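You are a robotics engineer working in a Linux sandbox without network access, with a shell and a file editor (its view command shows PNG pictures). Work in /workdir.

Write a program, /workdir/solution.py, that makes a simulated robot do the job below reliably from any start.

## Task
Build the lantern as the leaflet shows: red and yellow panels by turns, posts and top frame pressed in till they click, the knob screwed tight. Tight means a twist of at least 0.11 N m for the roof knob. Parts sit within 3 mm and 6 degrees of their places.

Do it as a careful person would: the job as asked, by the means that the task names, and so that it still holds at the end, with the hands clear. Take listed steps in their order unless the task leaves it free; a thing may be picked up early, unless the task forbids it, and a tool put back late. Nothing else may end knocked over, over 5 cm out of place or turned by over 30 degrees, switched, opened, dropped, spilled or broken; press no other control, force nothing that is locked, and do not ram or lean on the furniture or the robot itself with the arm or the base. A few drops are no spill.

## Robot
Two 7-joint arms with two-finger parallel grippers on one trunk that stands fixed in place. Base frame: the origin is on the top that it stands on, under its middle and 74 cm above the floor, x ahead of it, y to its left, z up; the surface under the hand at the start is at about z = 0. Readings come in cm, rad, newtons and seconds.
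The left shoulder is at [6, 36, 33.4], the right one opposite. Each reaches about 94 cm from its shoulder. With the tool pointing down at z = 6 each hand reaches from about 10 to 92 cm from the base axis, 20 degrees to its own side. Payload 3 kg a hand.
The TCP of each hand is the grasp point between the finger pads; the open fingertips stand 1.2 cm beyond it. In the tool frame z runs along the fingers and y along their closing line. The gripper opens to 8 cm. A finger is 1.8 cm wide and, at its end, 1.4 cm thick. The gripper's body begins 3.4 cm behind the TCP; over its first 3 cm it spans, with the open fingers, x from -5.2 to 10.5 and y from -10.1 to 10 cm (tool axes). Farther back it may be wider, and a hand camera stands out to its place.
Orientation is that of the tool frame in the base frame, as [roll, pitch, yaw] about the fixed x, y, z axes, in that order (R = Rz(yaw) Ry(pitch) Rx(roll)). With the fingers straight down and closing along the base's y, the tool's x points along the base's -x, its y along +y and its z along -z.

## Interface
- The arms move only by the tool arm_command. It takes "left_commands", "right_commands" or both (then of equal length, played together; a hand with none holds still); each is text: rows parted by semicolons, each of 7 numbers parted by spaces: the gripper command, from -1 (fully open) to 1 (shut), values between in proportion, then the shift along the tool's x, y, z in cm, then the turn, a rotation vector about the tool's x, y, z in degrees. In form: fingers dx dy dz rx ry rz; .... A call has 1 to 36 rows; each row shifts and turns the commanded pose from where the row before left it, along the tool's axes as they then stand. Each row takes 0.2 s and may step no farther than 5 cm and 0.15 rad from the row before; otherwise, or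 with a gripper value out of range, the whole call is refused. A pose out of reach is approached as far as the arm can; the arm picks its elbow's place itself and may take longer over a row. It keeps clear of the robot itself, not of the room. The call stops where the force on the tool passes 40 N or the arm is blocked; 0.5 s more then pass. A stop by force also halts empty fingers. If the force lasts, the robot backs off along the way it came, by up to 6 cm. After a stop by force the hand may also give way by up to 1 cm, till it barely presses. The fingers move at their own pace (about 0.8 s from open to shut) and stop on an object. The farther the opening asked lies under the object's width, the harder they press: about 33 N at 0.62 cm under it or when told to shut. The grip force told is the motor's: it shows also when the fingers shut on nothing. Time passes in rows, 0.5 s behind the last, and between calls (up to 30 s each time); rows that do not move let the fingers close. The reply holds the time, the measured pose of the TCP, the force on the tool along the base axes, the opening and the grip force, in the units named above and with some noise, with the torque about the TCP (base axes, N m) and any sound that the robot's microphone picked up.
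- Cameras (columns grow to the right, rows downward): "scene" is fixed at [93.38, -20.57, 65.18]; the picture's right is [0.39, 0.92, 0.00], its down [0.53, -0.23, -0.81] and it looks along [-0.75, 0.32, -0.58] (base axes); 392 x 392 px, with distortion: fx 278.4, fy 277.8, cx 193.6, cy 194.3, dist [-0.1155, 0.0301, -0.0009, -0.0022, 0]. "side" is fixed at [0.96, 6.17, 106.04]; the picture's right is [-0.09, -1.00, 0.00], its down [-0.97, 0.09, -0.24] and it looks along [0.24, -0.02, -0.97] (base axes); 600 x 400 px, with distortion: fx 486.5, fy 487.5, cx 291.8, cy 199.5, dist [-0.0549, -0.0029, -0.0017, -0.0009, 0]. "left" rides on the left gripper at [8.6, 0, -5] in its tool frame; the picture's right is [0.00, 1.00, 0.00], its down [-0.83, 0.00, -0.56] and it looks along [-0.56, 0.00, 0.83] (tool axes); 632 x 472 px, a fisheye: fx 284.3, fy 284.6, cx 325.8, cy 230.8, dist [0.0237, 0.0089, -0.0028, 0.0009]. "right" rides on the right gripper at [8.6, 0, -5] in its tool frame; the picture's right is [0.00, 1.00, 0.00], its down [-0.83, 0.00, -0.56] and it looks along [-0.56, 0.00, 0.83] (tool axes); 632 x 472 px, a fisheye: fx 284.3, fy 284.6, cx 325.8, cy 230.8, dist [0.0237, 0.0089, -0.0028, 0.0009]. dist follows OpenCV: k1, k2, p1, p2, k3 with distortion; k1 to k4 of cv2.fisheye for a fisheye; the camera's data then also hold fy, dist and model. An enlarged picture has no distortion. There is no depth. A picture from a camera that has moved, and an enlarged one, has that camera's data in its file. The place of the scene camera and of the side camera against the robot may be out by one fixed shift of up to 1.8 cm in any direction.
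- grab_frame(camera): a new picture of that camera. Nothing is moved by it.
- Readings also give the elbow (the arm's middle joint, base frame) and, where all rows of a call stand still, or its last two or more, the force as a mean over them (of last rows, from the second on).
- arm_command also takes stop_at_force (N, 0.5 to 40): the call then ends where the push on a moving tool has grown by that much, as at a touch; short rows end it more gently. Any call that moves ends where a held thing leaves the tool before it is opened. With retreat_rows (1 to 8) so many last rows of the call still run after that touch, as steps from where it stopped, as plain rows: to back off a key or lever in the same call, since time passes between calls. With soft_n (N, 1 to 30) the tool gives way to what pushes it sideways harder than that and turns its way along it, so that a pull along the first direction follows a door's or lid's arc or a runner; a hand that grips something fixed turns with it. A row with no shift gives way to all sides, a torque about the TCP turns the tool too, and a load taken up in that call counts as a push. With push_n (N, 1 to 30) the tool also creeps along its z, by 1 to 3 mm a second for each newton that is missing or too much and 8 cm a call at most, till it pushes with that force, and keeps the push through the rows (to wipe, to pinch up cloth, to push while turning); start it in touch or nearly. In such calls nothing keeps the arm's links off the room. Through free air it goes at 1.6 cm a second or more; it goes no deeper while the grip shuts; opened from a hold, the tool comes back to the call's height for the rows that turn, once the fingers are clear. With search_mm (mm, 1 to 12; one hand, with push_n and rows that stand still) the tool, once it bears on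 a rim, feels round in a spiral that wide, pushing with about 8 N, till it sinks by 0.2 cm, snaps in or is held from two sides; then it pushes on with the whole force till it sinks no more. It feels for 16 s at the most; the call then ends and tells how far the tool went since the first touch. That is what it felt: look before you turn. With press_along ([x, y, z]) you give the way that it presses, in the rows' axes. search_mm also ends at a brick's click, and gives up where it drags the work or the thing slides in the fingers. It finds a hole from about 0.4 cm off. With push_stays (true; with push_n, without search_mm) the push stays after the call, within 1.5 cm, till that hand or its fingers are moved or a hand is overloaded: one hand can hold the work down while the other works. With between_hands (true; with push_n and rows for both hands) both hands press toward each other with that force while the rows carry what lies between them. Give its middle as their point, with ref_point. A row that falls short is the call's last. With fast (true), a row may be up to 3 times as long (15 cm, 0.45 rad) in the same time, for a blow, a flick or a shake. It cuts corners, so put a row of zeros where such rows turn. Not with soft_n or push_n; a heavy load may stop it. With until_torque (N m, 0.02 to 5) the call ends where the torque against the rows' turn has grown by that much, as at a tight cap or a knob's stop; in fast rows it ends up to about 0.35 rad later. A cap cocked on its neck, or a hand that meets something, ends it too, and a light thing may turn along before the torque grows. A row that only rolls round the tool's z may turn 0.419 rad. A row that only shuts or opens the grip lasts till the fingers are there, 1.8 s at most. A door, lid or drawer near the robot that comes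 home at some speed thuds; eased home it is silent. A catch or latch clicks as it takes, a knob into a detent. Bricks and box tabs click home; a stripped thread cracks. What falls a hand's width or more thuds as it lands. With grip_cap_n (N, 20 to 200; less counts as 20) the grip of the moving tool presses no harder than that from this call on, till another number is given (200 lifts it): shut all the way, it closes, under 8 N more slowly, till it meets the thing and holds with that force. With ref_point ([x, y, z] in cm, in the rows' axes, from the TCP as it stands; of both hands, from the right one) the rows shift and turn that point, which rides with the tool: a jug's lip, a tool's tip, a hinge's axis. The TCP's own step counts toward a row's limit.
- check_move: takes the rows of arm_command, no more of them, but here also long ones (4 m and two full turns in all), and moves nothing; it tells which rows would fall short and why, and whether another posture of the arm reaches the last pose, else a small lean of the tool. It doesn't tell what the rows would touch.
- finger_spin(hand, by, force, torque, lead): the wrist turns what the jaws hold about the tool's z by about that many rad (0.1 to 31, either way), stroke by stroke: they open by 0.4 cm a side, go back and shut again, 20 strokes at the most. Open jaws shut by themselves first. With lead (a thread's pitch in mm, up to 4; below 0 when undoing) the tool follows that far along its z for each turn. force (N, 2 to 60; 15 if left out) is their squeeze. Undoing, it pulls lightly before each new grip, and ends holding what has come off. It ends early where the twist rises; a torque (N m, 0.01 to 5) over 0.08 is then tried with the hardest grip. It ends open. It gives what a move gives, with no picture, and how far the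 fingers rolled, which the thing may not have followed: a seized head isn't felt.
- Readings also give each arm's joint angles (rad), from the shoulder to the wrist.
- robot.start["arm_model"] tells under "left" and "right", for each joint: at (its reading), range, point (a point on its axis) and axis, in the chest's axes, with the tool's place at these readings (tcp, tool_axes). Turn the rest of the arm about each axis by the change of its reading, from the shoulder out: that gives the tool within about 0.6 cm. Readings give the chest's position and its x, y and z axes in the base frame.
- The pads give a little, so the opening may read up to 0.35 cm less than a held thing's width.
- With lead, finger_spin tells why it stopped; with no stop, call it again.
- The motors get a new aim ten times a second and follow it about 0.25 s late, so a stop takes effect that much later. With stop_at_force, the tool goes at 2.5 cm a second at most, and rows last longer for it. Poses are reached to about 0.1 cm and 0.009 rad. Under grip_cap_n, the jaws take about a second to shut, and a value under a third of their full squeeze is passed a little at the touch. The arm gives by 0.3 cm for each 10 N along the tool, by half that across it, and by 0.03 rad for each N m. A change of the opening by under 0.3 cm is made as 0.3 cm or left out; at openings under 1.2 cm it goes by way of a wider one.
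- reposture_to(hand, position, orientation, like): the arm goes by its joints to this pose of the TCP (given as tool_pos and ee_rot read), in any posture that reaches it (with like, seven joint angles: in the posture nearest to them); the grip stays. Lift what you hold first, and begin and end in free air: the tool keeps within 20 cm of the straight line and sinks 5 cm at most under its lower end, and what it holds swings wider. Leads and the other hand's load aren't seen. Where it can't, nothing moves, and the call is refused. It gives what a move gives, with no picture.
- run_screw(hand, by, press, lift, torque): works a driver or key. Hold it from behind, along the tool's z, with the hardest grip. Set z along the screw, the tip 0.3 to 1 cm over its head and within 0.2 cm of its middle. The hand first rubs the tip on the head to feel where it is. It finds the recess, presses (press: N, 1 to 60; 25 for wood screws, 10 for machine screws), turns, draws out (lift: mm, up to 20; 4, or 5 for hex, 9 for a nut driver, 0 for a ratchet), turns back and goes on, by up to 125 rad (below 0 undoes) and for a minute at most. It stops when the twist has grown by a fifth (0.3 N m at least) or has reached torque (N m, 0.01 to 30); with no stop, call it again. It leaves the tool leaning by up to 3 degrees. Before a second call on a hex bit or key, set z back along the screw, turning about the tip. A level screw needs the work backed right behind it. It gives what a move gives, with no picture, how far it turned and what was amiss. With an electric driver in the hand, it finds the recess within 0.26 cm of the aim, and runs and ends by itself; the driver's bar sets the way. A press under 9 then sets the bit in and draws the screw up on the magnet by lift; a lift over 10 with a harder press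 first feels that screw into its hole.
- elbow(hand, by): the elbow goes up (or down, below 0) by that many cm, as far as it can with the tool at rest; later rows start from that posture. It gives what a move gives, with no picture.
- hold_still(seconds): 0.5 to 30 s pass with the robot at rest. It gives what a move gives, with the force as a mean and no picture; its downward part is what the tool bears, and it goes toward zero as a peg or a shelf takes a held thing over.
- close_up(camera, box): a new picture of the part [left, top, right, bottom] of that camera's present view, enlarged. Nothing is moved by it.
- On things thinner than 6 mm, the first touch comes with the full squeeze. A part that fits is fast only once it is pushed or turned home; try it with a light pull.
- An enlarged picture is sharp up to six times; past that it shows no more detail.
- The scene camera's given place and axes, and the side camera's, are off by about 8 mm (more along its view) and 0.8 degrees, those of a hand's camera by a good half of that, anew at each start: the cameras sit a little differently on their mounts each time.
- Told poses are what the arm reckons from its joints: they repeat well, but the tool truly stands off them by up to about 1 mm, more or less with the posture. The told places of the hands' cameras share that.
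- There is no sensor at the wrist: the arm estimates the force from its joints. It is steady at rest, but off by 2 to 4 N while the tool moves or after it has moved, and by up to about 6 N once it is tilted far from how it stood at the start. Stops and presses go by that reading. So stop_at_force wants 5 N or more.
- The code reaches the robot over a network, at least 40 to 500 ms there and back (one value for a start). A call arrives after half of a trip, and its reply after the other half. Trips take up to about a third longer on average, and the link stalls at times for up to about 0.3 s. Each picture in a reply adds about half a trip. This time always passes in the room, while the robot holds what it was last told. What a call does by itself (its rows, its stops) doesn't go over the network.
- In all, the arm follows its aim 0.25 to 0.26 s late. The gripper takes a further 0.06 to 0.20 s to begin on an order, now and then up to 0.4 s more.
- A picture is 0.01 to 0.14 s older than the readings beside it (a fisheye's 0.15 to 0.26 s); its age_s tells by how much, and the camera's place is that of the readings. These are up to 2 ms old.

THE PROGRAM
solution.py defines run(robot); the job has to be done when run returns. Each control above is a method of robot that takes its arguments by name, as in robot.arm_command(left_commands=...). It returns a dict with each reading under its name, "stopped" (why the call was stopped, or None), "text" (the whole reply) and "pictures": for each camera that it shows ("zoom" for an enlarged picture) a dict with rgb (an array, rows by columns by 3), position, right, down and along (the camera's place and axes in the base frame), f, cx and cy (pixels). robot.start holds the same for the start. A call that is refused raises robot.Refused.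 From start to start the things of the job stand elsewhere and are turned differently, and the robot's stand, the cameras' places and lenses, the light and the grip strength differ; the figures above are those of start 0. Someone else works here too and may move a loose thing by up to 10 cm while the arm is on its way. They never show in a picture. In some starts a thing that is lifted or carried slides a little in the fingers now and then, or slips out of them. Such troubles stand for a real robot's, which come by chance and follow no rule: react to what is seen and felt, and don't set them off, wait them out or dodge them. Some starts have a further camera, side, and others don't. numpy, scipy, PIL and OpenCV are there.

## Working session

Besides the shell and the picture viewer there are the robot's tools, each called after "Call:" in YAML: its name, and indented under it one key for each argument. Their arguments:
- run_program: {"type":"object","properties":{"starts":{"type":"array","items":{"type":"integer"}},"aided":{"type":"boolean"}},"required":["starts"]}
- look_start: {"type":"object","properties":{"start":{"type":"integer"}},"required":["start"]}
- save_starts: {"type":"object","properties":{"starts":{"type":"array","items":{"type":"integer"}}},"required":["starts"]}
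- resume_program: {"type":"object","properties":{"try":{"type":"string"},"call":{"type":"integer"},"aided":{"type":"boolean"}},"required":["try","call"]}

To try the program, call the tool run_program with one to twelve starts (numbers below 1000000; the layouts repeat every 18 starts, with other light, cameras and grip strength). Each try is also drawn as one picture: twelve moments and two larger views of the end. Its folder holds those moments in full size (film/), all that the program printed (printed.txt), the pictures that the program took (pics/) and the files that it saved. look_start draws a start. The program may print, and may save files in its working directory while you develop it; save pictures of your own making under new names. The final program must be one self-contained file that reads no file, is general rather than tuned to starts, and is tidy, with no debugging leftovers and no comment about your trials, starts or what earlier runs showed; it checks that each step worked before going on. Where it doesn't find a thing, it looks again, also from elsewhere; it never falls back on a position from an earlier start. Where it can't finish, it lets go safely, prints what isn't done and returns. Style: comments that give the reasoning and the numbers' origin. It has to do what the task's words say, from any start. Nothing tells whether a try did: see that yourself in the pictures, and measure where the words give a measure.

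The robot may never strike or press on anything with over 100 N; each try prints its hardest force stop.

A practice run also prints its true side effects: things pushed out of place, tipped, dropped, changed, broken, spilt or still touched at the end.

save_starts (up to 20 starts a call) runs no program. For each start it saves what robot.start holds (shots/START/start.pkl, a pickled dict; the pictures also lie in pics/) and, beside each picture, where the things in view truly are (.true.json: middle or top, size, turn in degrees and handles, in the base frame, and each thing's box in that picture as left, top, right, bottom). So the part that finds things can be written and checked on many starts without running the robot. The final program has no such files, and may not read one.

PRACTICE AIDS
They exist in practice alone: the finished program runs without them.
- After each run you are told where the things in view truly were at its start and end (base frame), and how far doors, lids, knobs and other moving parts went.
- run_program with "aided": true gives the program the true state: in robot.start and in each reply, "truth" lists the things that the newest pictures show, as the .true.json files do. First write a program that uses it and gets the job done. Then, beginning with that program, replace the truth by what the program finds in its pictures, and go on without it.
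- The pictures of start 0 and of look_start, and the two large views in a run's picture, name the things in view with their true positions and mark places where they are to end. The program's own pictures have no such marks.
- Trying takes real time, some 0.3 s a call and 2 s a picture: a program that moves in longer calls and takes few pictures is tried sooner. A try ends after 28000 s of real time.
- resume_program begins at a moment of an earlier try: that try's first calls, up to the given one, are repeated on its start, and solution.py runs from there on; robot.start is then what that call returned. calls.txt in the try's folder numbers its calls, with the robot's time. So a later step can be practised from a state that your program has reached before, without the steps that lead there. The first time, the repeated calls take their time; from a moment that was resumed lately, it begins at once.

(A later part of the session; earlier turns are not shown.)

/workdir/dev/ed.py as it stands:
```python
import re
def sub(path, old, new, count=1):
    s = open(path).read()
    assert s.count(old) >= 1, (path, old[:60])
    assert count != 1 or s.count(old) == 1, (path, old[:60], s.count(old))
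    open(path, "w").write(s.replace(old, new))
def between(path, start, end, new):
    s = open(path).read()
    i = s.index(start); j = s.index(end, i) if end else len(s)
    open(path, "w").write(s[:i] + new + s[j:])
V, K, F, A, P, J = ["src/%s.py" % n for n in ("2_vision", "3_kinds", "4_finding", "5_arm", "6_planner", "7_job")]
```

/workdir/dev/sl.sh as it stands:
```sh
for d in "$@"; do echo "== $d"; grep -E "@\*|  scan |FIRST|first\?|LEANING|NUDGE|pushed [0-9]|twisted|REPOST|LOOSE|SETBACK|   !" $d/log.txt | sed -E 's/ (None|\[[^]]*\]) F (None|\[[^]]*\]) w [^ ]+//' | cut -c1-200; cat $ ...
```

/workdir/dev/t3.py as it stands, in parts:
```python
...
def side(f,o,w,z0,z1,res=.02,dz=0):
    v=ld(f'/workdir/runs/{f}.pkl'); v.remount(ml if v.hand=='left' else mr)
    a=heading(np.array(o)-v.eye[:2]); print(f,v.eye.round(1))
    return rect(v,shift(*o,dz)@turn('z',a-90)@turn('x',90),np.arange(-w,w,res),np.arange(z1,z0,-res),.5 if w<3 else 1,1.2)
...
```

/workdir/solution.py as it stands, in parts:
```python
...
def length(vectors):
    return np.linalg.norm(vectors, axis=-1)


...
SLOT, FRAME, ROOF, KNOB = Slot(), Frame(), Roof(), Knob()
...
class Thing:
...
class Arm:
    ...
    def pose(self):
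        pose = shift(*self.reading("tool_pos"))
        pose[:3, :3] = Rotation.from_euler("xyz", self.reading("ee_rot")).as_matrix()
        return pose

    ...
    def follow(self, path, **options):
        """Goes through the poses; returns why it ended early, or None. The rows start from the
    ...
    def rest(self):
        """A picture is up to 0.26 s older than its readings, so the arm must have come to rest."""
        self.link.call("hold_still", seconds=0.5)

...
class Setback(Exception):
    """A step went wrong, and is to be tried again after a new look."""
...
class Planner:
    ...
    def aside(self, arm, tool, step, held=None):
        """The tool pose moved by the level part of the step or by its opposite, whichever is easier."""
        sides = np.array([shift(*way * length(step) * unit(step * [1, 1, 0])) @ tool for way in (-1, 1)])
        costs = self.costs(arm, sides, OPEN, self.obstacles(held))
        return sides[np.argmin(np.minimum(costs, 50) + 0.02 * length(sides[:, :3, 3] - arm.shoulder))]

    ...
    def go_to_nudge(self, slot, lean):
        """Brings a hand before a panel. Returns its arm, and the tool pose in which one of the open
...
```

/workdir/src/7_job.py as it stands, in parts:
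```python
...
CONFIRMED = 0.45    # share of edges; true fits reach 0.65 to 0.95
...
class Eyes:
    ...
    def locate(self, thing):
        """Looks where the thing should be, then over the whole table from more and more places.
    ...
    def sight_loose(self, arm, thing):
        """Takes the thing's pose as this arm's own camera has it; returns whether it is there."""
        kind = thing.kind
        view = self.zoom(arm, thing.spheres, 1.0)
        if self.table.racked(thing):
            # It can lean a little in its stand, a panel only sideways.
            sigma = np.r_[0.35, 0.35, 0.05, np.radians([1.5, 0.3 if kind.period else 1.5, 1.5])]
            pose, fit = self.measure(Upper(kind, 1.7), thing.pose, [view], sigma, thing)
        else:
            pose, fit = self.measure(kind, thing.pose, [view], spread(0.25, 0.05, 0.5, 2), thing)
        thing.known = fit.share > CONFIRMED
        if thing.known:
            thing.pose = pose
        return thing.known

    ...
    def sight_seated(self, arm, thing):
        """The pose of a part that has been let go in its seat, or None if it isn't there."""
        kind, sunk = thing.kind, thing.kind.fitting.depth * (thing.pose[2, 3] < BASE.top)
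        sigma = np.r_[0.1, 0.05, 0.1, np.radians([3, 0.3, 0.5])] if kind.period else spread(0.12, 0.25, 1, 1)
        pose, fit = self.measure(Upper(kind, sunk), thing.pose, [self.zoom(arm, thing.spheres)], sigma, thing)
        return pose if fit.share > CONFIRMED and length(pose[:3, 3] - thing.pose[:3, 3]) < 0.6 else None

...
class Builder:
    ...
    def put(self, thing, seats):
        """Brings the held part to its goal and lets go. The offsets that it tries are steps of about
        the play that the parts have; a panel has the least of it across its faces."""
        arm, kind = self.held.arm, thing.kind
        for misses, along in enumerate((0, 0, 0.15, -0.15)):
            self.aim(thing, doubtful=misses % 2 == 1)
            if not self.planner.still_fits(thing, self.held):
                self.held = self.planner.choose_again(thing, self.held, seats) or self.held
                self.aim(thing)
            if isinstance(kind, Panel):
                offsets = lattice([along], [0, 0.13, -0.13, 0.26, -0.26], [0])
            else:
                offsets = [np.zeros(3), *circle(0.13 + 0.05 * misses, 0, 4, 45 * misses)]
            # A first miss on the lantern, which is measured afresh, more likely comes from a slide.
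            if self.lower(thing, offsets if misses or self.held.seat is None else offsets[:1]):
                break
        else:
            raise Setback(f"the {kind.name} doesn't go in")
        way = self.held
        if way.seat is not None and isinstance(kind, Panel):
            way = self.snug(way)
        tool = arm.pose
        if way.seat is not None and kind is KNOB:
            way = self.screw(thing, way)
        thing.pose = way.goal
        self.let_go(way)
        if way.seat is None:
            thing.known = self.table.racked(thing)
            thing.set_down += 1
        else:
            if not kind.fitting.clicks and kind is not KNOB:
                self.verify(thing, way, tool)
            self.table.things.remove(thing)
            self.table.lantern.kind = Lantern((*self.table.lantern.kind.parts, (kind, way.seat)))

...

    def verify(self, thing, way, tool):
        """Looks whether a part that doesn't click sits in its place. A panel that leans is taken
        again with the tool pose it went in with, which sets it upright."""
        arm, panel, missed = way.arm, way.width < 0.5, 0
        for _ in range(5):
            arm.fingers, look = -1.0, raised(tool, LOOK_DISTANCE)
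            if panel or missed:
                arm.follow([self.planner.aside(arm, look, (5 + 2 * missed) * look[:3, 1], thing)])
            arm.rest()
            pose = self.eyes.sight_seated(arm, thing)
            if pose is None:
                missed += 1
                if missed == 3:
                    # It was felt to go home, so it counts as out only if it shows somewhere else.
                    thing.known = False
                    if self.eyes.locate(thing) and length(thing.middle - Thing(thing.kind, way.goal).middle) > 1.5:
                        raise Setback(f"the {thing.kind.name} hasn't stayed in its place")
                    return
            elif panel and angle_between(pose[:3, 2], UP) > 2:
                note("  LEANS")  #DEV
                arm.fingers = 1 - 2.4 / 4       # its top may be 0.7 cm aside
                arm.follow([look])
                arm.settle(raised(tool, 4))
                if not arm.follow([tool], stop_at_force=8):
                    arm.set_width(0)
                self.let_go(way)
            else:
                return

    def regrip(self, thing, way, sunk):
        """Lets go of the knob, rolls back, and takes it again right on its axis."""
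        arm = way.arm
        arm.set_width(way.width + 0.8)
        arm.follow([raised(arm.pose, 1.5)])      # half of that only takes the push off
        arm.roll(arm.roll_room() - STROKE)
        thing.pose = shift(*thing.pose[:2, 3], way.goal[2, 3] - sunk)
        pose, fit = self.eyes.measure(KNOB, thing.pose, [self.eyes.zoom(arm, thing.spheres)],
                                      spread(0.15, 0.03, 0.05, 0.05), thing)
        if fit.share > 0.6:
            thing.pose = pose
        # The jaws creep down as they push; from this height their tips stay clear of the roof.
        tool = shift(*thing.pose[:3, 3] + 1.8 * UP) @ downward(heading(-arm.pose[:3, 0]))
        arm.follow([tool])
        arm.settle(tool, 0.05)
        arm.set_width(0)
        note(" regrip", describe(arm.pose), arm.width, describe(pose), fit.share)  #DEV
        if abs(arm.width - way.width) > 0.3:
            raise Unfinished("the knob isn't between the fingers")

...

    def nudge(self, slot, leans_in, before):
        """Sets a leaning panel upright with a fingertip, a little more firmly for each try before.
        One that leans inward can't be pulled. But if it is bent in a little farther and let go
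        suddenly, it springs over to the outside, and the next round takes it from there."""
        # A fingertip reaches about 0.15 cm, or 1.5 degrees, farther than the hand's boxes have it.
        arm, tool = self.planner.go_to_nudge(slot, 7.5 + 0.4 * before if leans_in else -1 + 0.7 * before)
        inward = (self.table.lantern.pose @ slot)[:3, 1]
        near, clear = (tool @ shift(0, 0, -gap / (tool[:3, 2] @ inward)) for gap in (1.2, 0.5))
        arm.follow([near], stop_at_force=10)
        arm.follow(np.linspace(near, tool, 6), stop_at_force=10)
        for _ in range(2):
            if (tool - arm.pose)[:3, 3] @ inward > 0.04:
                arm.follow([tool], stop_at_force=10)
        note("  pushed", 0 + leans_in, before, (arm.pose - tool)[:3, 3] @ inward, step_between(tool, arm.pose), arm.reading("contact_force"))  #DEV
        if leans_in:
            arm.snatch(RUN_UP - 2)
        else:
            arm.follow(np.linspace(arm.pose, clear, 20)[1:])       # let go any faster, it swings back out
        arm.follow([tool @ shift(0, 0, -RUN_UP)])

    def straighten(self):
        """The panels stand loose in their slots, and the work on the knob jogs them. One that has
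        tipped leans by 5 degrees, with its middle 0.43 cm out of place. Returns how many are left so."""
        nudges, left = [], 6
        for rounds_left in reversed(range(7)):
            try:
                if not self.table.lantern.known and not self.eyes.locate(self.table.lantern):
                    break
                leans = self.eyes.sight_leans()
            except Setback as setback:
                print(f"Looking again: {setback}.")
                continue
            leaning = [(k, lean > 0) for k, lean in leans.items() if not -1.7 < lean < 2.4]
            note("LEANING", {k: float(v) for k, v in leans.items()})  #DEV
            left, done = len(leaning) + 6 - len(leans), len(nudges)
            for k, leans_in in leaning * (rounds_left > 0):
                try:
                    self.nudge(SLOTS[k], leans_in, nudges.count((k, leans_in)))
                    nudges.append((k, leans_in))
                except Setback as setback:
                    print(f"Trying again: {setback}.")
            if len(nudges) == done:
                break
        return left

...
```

```bash
cd /workdir; bash dev/sl.sh runs/054_start153 | grep -v "  scan " | cut -c1-200 | head -190
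```

```text
== runs/054_start153
   6 FIRST 3.9 0 left (39.83 11.67 17.36 t18.0 h7 y-173)
   9       @* arm_ 1691.0 P[+5 +5  ?  ? -5  ?] seen 014 B[27.6, 5.9] y-88 t0
  11       @* clos  P[+5 +5  0  ? -5  ?] seen 0124 B[27.6, 5.9] y-88 t0
  15 FIRST 3.8 0 left (29.93 19.13 16.96 t28.6 h27 y-94)
  18       @* clos  P[+5 +5  0 -5 -5 -5] seen 012345 B[27.6, 5.9] y-88 t0
  22 FIRST 3.2 0 left (17.12 -2.47 17.28 t18.0 h-123 y57)
  33 twisted [-0.429 -0.627  1.417  2.332  0.372  1.07   1.7  ]
  35 FIRST 3.0 0 left (29.77 -7.28 17.30 t18.0 h-63 y117)
  43 FIRST 3.0 0 left (40.15 1.08 17.29 t18.0 h-4 y176)
  49 FIRST 2.9 0 left (38.13 14.43 17.30 t18.0 h57 y-123)
  52 LEANING {0: 0.25, 1: 4.75, 2: 4.5, 3: 4.25, 4: -4.75, 5: -4.75}
  63 FIRST 1.8 0 left (35.46 0.31 7.32 t43.1 h-87 y-82)
  67       @* arm_ 1772.2 P[+1 +5  0 -5 -5 -5] seen 012345 B[27.6, 5.9] y-88 t0
  68       @* arm_ 1773.2 P[ 0 +5  0 -5 -5 -5] seen 012345 B[27.6, 5.9] y-88 t0
  68   pushed 0 0 -0.004 [-0.046 -0.034 -0.005  0.008 -0.    -0.001] [-1.2  3.8 -1.3]
  71       @* arm_ 1777.8 P[+4 +5  0 -5 -5 -5] seen 012345 B[27.6, 5.9] y-88 t0
  78 FIRST 2.3 0 left (36.08 11.01 8.44 t45.1 h-39 y-19)
  82       @* arm_ 1794.8 P[+4  0  0 -5 -5 -5] seen 012345 B[27.6, 5.9] y-88 t0
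  82   pushed 0 0 0.015 [-0.014 -0.012 -0.076 -0.005  0.003  0.003] [-0.6  4.6 -0.6]
  85       @* arm_ 1799.4 P[+5 +4  0 -5 -5 -5] seen 012345 B[27.6, 5.9] y-88 t0
  88 FIRST 2.8 0 left (39.67 12.19 17.29 t18.0 h9 y-171)
  95 FIRST 3.8 0 left (29.96 19.09 16.93 t28.6 h27 y-94)
 101 FIRST 3.2 0 left (17.09 -2.46 17.24 t18.0 h-123 y57)
 110 twisted [-0.424 -0.62   1.415  2.332  0.361  1.072  1.707]
 112 FIRST 3.0 0 left (29.75 -7.28 17.30 t18.0 h-63 y117)
 119 FIRST 3.0 0 left (40.13 1.12 17.28 t18.0 h-3 y177)
 126 FIRST 2.9 0 left (38.13 14.41 17.31 t18.0 h57 y-123)
 130 LEANING {0: 0.0, 1: 4.75, 2: 4.5, 3: 4.5, 4: -4.75, 5: -4.25}
 139 FIRST 1.9 0 left (28.13 -2.89 7.22 t42.4 h-45 y-47)
 144       @* arm_ 1888.8 P[ 0 +4  0 -5 -5 -5] seen 012345 B[27.6, 5.9] y-88 t0
 144   pushed 0 1 -0.009 [-0.009 -0.016  0.001 -0.005 -0.002  0.002] [-1.4  3.2  0. ]
 152 FIRST 2.4 0 left (35.77 2.27 7.89 t41.5 h26 y16)
 156       @* arm_ 1909.8 P[ 0  0  0 -5 -5 -5] seen 012345 B[27.6, 5.9] y-88 t0
 158       @* arm_ 1911.7 P[ 0 -1  0 -5 -5 -5] seen 012345 B[27.6, 5.9] y-88 t0
 158   pushed 0 1 0.022 [-0.02  -0.044 -0.021 -0.001 -0.003  0.002] [-2.3  5.2 -0.1]
 162       @* arm_ 1916.3 P[ 0 +3  0 -5 -5 -5] seen 012345 B[27.6, 5.9] y-88 t0
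```

```bash
cd /workdir && python3 - <<'EOF'
exec(open("dev/ed.py").read())
between(J, "    def nudge(self, slot, leans_in, before):", "        inward = (self.table.lantern.pose @ slot)[:3, 1]", '''    def nudge(self, slot, leans_in, before):
        """Sets a leaning panel upright with a fingertip, a little more firmly for each try before.

        It stays up only if it is pushed a degree or two past upright, which levers its foot off the
        slot's wall. One that leans inward can't be pulled. But if it is bent in a little farther
        and let go suddenly, it springs over to the outside, and the next round takes it from there."""
        # A fingertip reaches about 0.07 cm, or 0.7 degrees, farther than the hand's boxes have it.
        arm, tool = self.planner.go_to_nudge(slot, 7.5 + 0.4 * before if leans_in else 0.2 + 0.5 * before)
''')
sub(J, "arm.follow(np.linspace(arm.pose, clear, 20)[1:])       # let go any faster, it swings back out", "arm.follow(np.linspace(arm.pose, clear, 12)[1:])       # slowly, or it would swing back out")
sub(J, "if not -1.7 < lean < 2.4]", "if not -2.4 < lean < 2.8]")
between(J, "    def verify(self, thing, way, tool):", "    def regrip(self", '''    def verify(self, thing, way):
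        """Looks whether a part that doesn't click sits in its place; a panel shows only from the side."""
        arm, look = way.arm, way.arm.pose
        arm.fingers = -1.0
        for missed in range(3):
            if missed or isinstance(thing.kind, Panel):
                arm.follow([self.planner.aside(arm, look, (5 + 2 * missed) * look[:3, 1], thing)])
            arm.rest()
            if self.eyes.sight_seated(arm, thing):
                return
        # It was felt to go home, so it counts as out only if it shows somewhere else.
        thing.known = False
        if self.eyes.locate(thing) and length(thing.middle - Thing(thing.kind, way.goal).middle) > 1.5:
            raise Setback(f"the {thing.kind.name} hasn't stayed in its place")

''')
sub(J, '''        tool = arm.pose
        if way.seat is not None and kind is KNOB:''', '''        if way.seat is not None and kind is KNOB:''')
sub(J, "self.verify(thing, way, tool)", "self.verify(thing, way)")
sub(J, '''"""The pose of a part that has been let go in its seat, or None if it isn't there."""''', '''"""Whether a part that has been let go in its seat is there."""''')
sub(J, "return pose if fit.share > CONFIRMED and length(pose[:3, 3] - thing.pose[:3, 3]) < 0.6 else None", "return fit.share > CONFIRMED and length(pose[:3, 3] - thing.pose[:3, 3]) < 0.6")
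sub(J, '''        arm, kind = self.held.arm, thing.kind
        for misses, along''', '''        kind = thing.kind
        for misses, along''')
EOF
grep -n "arm" src/7_job.py | sed -n '/def put/,$p' | head -0; sed -n '/    def put(self/,/    def regrip/p' src/7_job.py; python3 dev/build.py; python3 -m pyflakes solution.py 2>/dev/null | head
```

```text
    def put(self, thing, seats):
        """Brings the held part to its goal and lets go. The offsets that it tries are steps of about
        the play that the parts have; a panel has the least of it across its faces."""
        kind = thing.kind
        for misses, along in enumerate((0, 0, 0.15, -0.15)):
            self.aim(thing, doubtful=misses % 2 == 1)
            if not self.planner.still_fits(thing, self.held):
                self.held = self.planner.choose_again(thing, self.held, seats) or self.held
                self.aim(thing)
            if isinstance(kind, Panel):
                offsets = lattice([along], [0, 0.13, -0.13, 0.26, -0.26], [0])
            else:
                offsets = [np.zeros(3), *circle(0.13 + 0.05 * misses, 0, 4, 45 * misses)]
            # A first miss on the lantern, which is measured afresh, more likely comes from a slide.
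            if self.lower(thing, offsets if misses or self.held.seat is None else offsets[:1]):
                break
        else:
            raise Setback(f"the {kind.name} doesn't go in")
        way = self.held
        if way.seat is not None and isinstance(kind, Panel):
            way = self.snug(way)
        if way.seat is not None and kind is KNOB:
            way = self.screw(thing, way)
        thing.pose = way.goal
        self.let_go(way)
        if way.seat is None:
            thing.known = self.table.racked(thing)
            thing.set_down += 1
        else:
            if not kind.fitting.clicks and kind is not KNOB:
                self.verify(thing, way)
            self.table.things.remove(thing)
            self.table.lantern.kind = Lantern((*self.table.lantern.kind.parts, (kind, way.seat)))

    def snug(self, way):
        """Draws a panel's foot against the inner wall of its slot, across 0.1 cm of play and as much
        give in the arm. If it is jogged later, it then tips outward, from where it can be pushed back."""
        arm, step = way.arm, shift(*0.1 * unit((self.table.lantern.pose - way.goal)[:3, 3] * [1, 1, 0]))
        tool = step @ step @ arm.pose
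        arm.follow([raised(arm.pose, 0.5), raised(tool, 0.5)], stop_at_force=12)
        note(" snug", step_between(tool, arm.pose), step[:2, 3], arm.reading("contact_force"))  #DEV
        arm.follow([raised(tool, -0.8)], stop_at_force=8)
        note(" snug down", step_between(tool, arm.pose), arm.reading("contact_force"))  #DEV
        return way._replace(goal=step @ way.goal)

    def let_go(self, way):
        arm, self.held = way.arm, None
        if way.width < 0.5:
            # A panel tips over against its slot's wall from 1.6 degrees on. Jaws that open by only
            # 0.16 cm a side keep it under that till it has come to rest.
            arm.set_width(0.62)
            self.link.call("hold_still", seconds=1)
            arm.follow([raised(arm.pose, height) for height in np.arange(0.5, 3.1, 0.5)])
        else:
            arm.set_width(min(OPEN, way.width + 2 * FINGER_ROOM))
            arm.follow([raised(arm.pose, 3)], stop_at_force=12)
        arm.fingers = -1.0 if way.width > 2 else arm.fingers
        arm.follow([raised(arm.pose, LOOK_DISTANCE - 3)])

    def verify(self, thing, way):
        """Looks whether a part that doesn't click sits in its place; a panel shows only from the side."""
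        arm, look = way.arm, way.arm.pose
        arm.fingers = -1.0
        for missed in range(3):
            if missed or isinstance(thing.kind, Panel):
                arm.follow([self.planner.aside(arm, look, (5 + 2 * missed) * look[:3, 1], thing)])
            arm.rest()
            if self.eyes.sight_seated(arm, thing):
                return
        # It was felt to go home, so it counts as out only if it shows somewhere else.
        thing.known = False
        if self.eyes.locate(thing) and length(thing.middle - Thing(thing.kind, way.goal).middle) > 1.5:
            raise Setback(f"the {thing.kind.name} hasn't stayed in its place")

    def regrip(self, thing, way, sunk):
2760 lines
```

```bash
cd /workdir && for r in runs/047_* runs/048_*; do echo $r $(tail -1 $r/log.txt | cut -c1-5) $(tail -1 $r/calls.txt | cut -c1-60); done
```

```text
runs/047_start144 2163 1432 1805.1 s reposture_to
runs/047_start147 1679 1089 1485.9 s reposture_to
runs/047_start150 1601 1121 1490.3 s reposture_to
runs/047_start153 2067 1237 1702.0 s reposture_to
runs/047_start155 1599 961 1443.3 s reposture_to
runs/047_start161 1909 1183 1800.0 s reposture_to
runs/048_start147 2262 1445 1937.6 s reposture_to
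runs/048_start150 1840 1125 1504.5 s reposture_to
runs/048_start153 1982 1142 1680.0 s reposture_to
runs/048_start155 1681 932 1408.3 s reposture_to
```

Call:
run_program:
  starts: [162,164,168,171,172,179]
  aided: true

```text
start 162: the program ran to its end; ended at 2610 s after 3062 calls; force stops 0; side effects: none; picture: runs/055_start162/film.png
truly, at the start (base frame, cm): lantern base middle [31.3, 5.1, 1.2], turned -92.0 degrees; candle holder middle [0.1, 24.0, 1.4], turned 71.0 degrees; battery candle middle [10.7, 21.0, 3.5], turned 16.0 degrees; fish panel middle [19.4, 40.5, 6.1], turned -90.0 degrees; blossom panel middle [28.1, 40.5, 6.1], turned -90.0 degrees; fish panel middle [23.6, 40.5, 6.1], turned -90.0 degrees; blossom panel middle [32.3, 40.5, 6.1], turned -90.0 degrees; fish panel middle [36.5, 40.5, 6.1], turned -90.0 degrees; blossom panel middle [40.4, 40.5, 6.1], turned -90.0 degrees; lantern roof middle [31.5, -16.3, 2.9], turned -90.0 degrees; lantern post middle [17.6, -30.7, 6.7], turned -90.0 degrees; lantern post middle [21.8, -30.6, 6.7], turned -90.0 degrees; lantern post middle [26.0, -30.6, 6.7], turned -90.0 degrees; lantern post middle [30.2, -30.6, 6.7], turned -90.0 degrees; lantern post middle [34.4, -30.6, 6.7], turned -90.0 degrees; lantern post middle [38.6, -30.6, 6.7], turned -90.0 degrees
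truly, at the end (base frame, cm): lantern base middle [31.3, 5.4, 1.2], turned -90.0 degrees; candle holder middle [31.3, 5.4, 2.6], turned 158.0 degrees; battery candle middle [31.4, 5.5, 5.0], turned -163.0 degrees; fish panel middle [25.9, 5.5, 6.7], turned -90.0 degrees; blossom panel middle [28.7, 9.9, 6.7], turned -150.0 degrees; fish panel middle [34.0, 10.0, 6.7], turned 150.0 degrees; blossom panel middle [28.7, 1.1, 6.7], turned 150.0 degrees; fish panel middle [33.8, 0.9, 6.7], turned -150.0 degrees; blossom panel middle [36.4, 5.4, 6.7], turned -90.0 degrees; lantern roof middle [31.3, 5.4, 15.9], turned 60.0 degrees; lantern post middle [26.1, 8.5, 7.3], turned 150.0 degrees; lantern post middle [31.4, 11.4, 7.3], turned -135.0 degrees; lantern post middle [26.1, 2.5, 7.3], turned -164.0 degrees; lantern post middle [36.5, 2.4, 7.3], turned -165.0 degrees; lantern post middle [36.5, 8.4, 7.3], turned -45.0 degrees; lantern post middle [31.3, -0.6, 7.3], turned -44.0 degrees
Trying again: no hand gets there.
Trying again: no hand gets there.
The lantern is built.

start 164: the program ran to its end; ended at 2168 s after 1356 calls; force stops 0; side effects: none; picture: runs/055_start164/film.png
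truly, at the start (base frame, cm): lantern base middle [36.3, 0.5, 1.2], turned -87.0 degrees; candle holder middle [14.5, 10.1, 1.4], turned -153.0 degrees; battery candle middle [19.2, 1.2, 3.5], turned 47.0 degrees; fish panel middle [24.4, 35.5, 6.1], turned -90.0 degrees; blossom panel middle [33.1, 35.5, 6.1], turned -90.0 degrees; fish panel middle [28.6, 35.5, 6.1], turned -90.0 degrees; blossom panel middle [37.3, 35.5, 6.1], turned -90.0 degrees; fish panel middle [41.5, 35.5, 6.1], turned -90.0 degrees; blossom panel middle [45.4, 35.5, 6.1], turned -90.0 degrees; lantern roof middle [35.2, -21.5, 2.9], turned -92.0 degrees; lantern post middle [20.6, -35.2, 6.7], turned -92.0 degrees; lantern post middle [24.8, -35.4, 6.7], turned -92.0 degrees; lantern post middle [29.0, -35.6, 6.7], turned -92.0 degrees; lantern post middle [33.2, -35.7, 6.7], turned -92.0 degrees; lantern post middle [37.4, -35.9, 6.7], turned -92.0 degrees; lantern post middle [41.6, -36.1, 6.7], turned -92.0 degrees
truly, at the end (base frame, cm): lantern base middle [36.5, 0.9, 1.2], turned -85.0 degrees; candle holder middle [36.5, 0.9, 2.6], turned -83.0 degrees; battery candle middle [36.6, 0.9, 5.0], turned 97.0 degrees; fish panel middle [39.6, -3.3, 6.7], turned 35.0 degrees; blossom panel middle [41.7, 1.3, 6.7], turned -85.0 degrees; fish panel middle [38.7, 5.5, 6.7], turned 155.0 degrees; blossom panel middle [34.3, -3.8, 6.7], turned 155.0 degrees; fish panel middle [31.2, 0.4, 6.7], turned -85.0 degrees; blossom panel middle [33.6, 5.1, 6.7], turned 35.0 degrees; lantern roof middle [36.6, 0.9, 15.9], turned -112.0 degrees; lantern post middle [42.0, -1.6, 7.3], turned -145.0 degrees; lantern post middle [31.1, 3.5, 7.3], turned -85.0 degrees; lantern post middle [41.5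, 4.3, 7.3], turned 5.0 degrees; lantern post middle [36.0, 6.9, 7.3], turned -175.0 degrees; lantern post middle [37.0, -5.1, 7.3], turned -55.0 degrees; lantern post middle [31.6, -2.5, 7.3], turned -100.0 degrees
Trying again: in this posture the arm couldn't lift the red panel out.
Trying again: in this posture the arm couldn't lift the red panel out.
Trying again: the roof slipped out.
The lantern is built.

start 168: the program ran to its end; ended at 1866 s after 1430 calls; force stops 0; side effects: none; picture: runs/055_start168/film.png
truly, at the start (base frame, cm): lantern base middle [35.8, 0.6, 1.2], turned -85.0 degrees; candle holder middle [60.6, 40.7, 1.4], turned -104.0 degrees; battery candle middle [13.2, 25.3, 3.5], turned -119.0 degrees; fish panel middle [24.4, 35.5, 6.1], turned -90.0 degrees; blossom panel middle [33.1, 35.5, 6.1], turned -90.0 degrees; fish panel middle [28.6, 35.5, 6.1], turned -90.0 degrees; blossom panel middle [37.3, 35.5, 6.1], turned -90.0 degrees; fish panel middle [41.5, 35.5, 6.1], turned -90.0 degrees; blossom panel middle [45.4, 35.5, 6.1], turned -90.0 degrees; lantern roof middle [36.1, -21.6, 2.9], turned -89.0 degrees; lantern post middle [22.4, -36.2, 6.7], turned -89.0 degrees; lantern post middle [26.6, -36.1, 6.7], turned -89.0 degrees; lantern post middle [30.8, -36.0, 6.7], turned -89.0 degrees; lantern post middle [35.0, -36.0, 6.7], turned -89.0 degrees; lantern post middle [39.2, -35.9, 6.7], turned -89.0 degrees; lantern post middle [43.4, -35.8, 6.7], turned -89.0 degrees
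truly, at the end (base frame, cm): lantern base middle [35.7, 0.8, 1.2], turned -83.0 degrees; candle holder middle [35.8, 0.9, 2.6], turned -64.0 degrees; battery candle middle [35.8, 1.0, 5.0], turned -140.0 degrees; fish panel middle [38.9, -3.2, 6.7], turned -143.0 degrees; blossom panel middle [40.9, 1.4, 6.7], turned -83.0 degrees; fish panel middle [37.7, 5.7, 6.7], turned -23.0 degrees; blossom panel middle [33.7, -4.0, 6.7], turned 157.0 degrees; fish panel middle [30.8, 0.2, 6.7], turned -83.0 degrees; blossom panel middle [32.6, 4.9, 6.7], turned 37.0 degrees; lantern roof middle [35.8, 0.9, 15.9], turned 121.0 degrees; lantern post middle [41.3, -1.5, 7.3], turned -160.0 degrees; lantern post middle [40.5, 4.5, 7.3], turned -9.0 degrees; lantern post middle [35.0, 6.8, 7.3], turned -143.0 degrees; lantern post middle [30.2, 3.2, 7.3], turned -38.0 degrees; lantern post middle [36.5, -5.1, 7.3], turned -143.0 degrees; lantern post middle [31.0, -2.8, 7.3], turned -68.0 degrees
Trying again: in this posture the arm couldn't lift the candle out.
Trying again: in this posture the arm couldn't lift the red panel out.
Trying again: in this posture the arm couldn't lift the red panel out.
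Trying again: the top frame slipped out.
The lantern is built.

start 171: the program ran to its end; ended at 2600 s after 1896 calls; force stops 0; side effects: none; picture: runs/055_start171/film.png
truly, at the start (base frame, cm): lantern base middle [27.5, 5.7, 1.2], turned -88.0 degrees; candle holder middle [9.4, 20.1, 1.4], turned -74.0 degrees; battery candle middle [12.9, -0.9, 3.5], turned -32.0 degrees; fish panel middle [19.4, 40.5, 6.1], turned -90.0 degrees; blossom panel middle [28.0, 40.5, 6.1], turned -90.0 degrees; fish panel middle [23.6, 40.5, 6.1], turned -90.0 degrees; blossom panel middle [32.2, 40.5, 6.1], turned -90.0 degrees; fish panel middle [36.4, 40.5, 6.1], turned -90.0 degrees; blossom panel middle [40.4, 40.5, 6.1], turned -90.0 degrees; lantern roof middle [31.5, -17.2, 2.9], turned -90.0 degrees; lantern post middle [17.5, -31.5, 6.7], turned -90.0 degrees; lantern post middle [21.7, -31.5, 6.7], turned -90.0 degrees; lantern post middle [25.9, -31.5, 6.7], turned -90.0 degrees; lantern post middle [30.1, -31.5, 6.7], turned -90.0 degrees; lantern post middle [34.3, -31.5, 6.7], turned -90.0 degrees; lantern post middle [38.5, -31.5, 6.7], turned -90.0 degrees
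truly, at the end (base frame, cm): lantern base middle [27.2, 5.9, 1.2], turned -84.0 degrees; candle holder middle [27.2, 5.8, 2.6], turned -154.0 degrees; battery candle middle [27.2, 5.8, 5.0], turned -131.0 degrees; fish panel middle [22.4, 5.3, 6.7], turned 96.0 degrees; blossom panel middle [24.2, 9.9, 6.7], turned 36.0 degrees; fish panel middle [29.2, 10.6, 6.7], turned 156.0 degrees; blossom panel middle [24.9, 1.2, 6.7], turned -25.0 degrees; fish panel middle [30.2, 1.5, 6.7], turned -144.0 degrees; blossom panel middle [32.3, 6.3, 6.7], turned -84.0 degrees; lantern roof middle [27.2, 5.8, 15.9], turned 136.0 degrees; lantern post middle [21.7, 8.3, 7.3], turned 156.0 degrees; lantern post middle [26.6, 11.8, 7.3], turned -130.0 degrees; lantern post middle [32.0, 9.3, 7.3], turned 171.0 degrees; lantern post middle [32.6, 3.4, 7.3], turned 81.0 degrees; lantern post middle [22.3, 2.4, 7.3], turned -147.0 degrees; lantern post middle [27.7, -0.1, 7.3], turned -38.0 degrees
Trying again: the candle isn't where it was.
Trying again: the post slipped out.
Trying again: the post slipped out.
Trying again: no hand gets there.
Trying again: no hand gets there.
The lantern is built, but 1 of its panels may lean.

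start 172: the program ran to its end; ended at 2063 s after 1278 calls; force stops 0; side effects: none; picture: runs/055_start172/film.png
truly, at the start (base frame, cm): lantern base middle [30.5, 4.4, 1.2], turned -86.0 degrees; candle holder middle [32.0, 52.2, 1.4], turned -133.0 degrees; battery candle middle [57.4, 30.0, 3.5], turned 157.0 degrees; fish panel middle [19.4, 40.5, 6.1], turned -90.0 degrees; blossom panel middle [28.0, 40.5, 6.1], turned -90.0 degrees; fish panel middle [23.6, 40.5, 6.1], turned -90.0 degrees; blossom panel middle [32.2, 40.5, 6.1], turned -90.0 degrees; fish panel middle [36.4, 40.5, 6.1], turned -90.0 degrees; blossom panel middle [40.4, 40.5, 6.1], turned -90.0 degrees; lantern roof middle [31.5, -17.2, 2.9], turned -90.0 degrees; lantern post middle [17.5, -31.5, 6.7], turned -90.0 degrees; lantern post middle [21.7, -31.5, 6.7], turned -90.0 degrees; lantern post middle [25.9, -31.5, 6.7], turned -90.0 degrees; lantern post middle [30.1, -31.5, 6.7], turned -90.0 degrees; lantern post middle [34.3, -31.5, 6.7], turned -90.0 degrees; lantern post middle [38.5, -31.5, 6.7], turned -90.0 degrees
truly, at the end (base frame, cm): lantern base middle [30.7, 4.3, 1.2], turned -83.0 degrees; candle holder middle [30.6, 4.3, 2.6], turned 115.0 degrees; battery candle middle [30.7, 4.3, 5.0], turned 58.0 degrees; fish panel middle [25.7, 3.7, 6.7], turned -83.0 degrees; blossom panel middle [27.6, 8.5, 6.7], turned -143.0 degrees; fish panel middle [32.7, 9.1, 6.7], turned -23.0 degrees; blossom panel middle [35.7, 4.8, 6.7], turned -83.0 degrees; fish panel middle [33.8, 0.2, 6.7], turned -143.0 degrees; blossom panel middle [28.7, -0.3, 6.7], turned 157.0 degrees; lantern roof middle [30.7, 4.3, 15.9], turned -128.0 degrees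; lantern post middle [25.2, 6.7, 7.3], turned 155.0 degrees; lantern post middle [30.0, 10.3, 7.3], turned -113.0 degrees; lantern post middle [35.5, 7.9, 7.3], turned -158.0 degrees; lantern post middle [36.2, 1.9, 7.3], turned 113.0 degrees; lantern post middle [31.4, -1.6, 7.3], turned -84.0 degrees; lantern post middle [25.9, 0.7, 7.3], turned -38.0 degrees
Trying again: the candle isn't where it was.
The lantern is built.

start 179: the program ran to its end; ended at 2651 s after 2319 calls; force stops 0; side effects: none; picture: runs/055_start179/film.png
truly, at the start (base frame, cm): lantern base middle [27.8, -5.6, 1.2], turned -84.0 degrees; candle holder middle [42.5, 37.6, 1.4], turned -62.0 degrees; battery candle middle [0.2, 11.6, 3.5], turned -55.0 degrees; fish panel middle [19.4, 30.4, 6.1], turned -89.0 degrees; blossom panel middle [27.5, 30.4, 6.1], turned -89.0 degrees; fish panel middle [23.6, 30.4, 6.1], turned -89.0 degrees; blossom panel middle [31.7, 30.5, 6.1], turned -89.0 degrees; fish panel middle [35.9, 30.5, 6.1], turned -89.0 degrees; blossom panel middle [40.4, 30.6, 6.1], turned -89.0 degrees; lantern roof middle [31.1, -26.2, 2.9], turned 95.0 degrees; lantern post middle [17.5, -41.5, 6.7], turned -90.0 degrees; lantern post middle [21.7, -41.5, 6.7], turned -90.0 degrees; lantern post middle [25.9, -41.5, 6.7], turned -90.0 degrees; lantern post middle [30.1, -41.5, 6.7], turned -90.0 degrees; lantern post middle [34.3, -41.5, 6.7], turned -90.0 degrees; lantern post middle [38.5, -41.5, 6.7], turned -90.0 degrees
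truly, at the end (base frame, cm): lantern base middle [27.8, -5.8, 1.2], turned -82.0 degrees; candle holder middle [27.9, -5.8, 2.6], turned -136.0 degrees; battery candle middle [28.0, -5.8, 5.0], turned -91.0 degrees; fish panel middle [22.7, -6.7, 6.7], turned -82.0 degrees; blossom panel middle [25.9, -10.6, 6.7], turned -22.0 degrees; fish panel middle [31.1, -10.1, 6.7], turned 38.0 degrees; blossom panel middle [32.9, -5.1, 6.7], turned -82.0 degrees; fish panel middle [29.8, -1.1, 6.7], turned -22.0 degrees; blossom panel middle [24.7, -1.8, 6.7], turned -142.0 degrees; lantern roof middle [27.9, -5.9, 15.9], turned 144.0 degrees; lantern post middle [23.1, -9.6, 7.3], turned 100.0 degrees; lantern post middle [32.5, -2.1, 7.3], turned -52.0 degrees; lantern post middle [27.0, 0.1, 7.3], turned -21.0 degrees; lantern post middle [28.7, -11.8, 7.3], turned -51.0 degrees; lantern post middle [33.4, -8.1, 7.3], turned -21.0 degrees; lantern post middle [22.3, -3.6, 7.3], turned -22.0 degrees
Trying again: in this posture the arm couldn't lift the post out.
Trying again: the right arm didn't get through.
Trying again: in this posture the arm couldn't lift the post out.
Trying again: the right arm didn't get through.
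Trying again: the hand met something on its way to the post.
Trying again: in this posture the arm couldn't lift the post out.
Trying again: the right arm didn't get through.
Trying again: in this posture the arm couldn't lift the post out.
Trying again: the roof isn't where it was.
The lantern is built.
```

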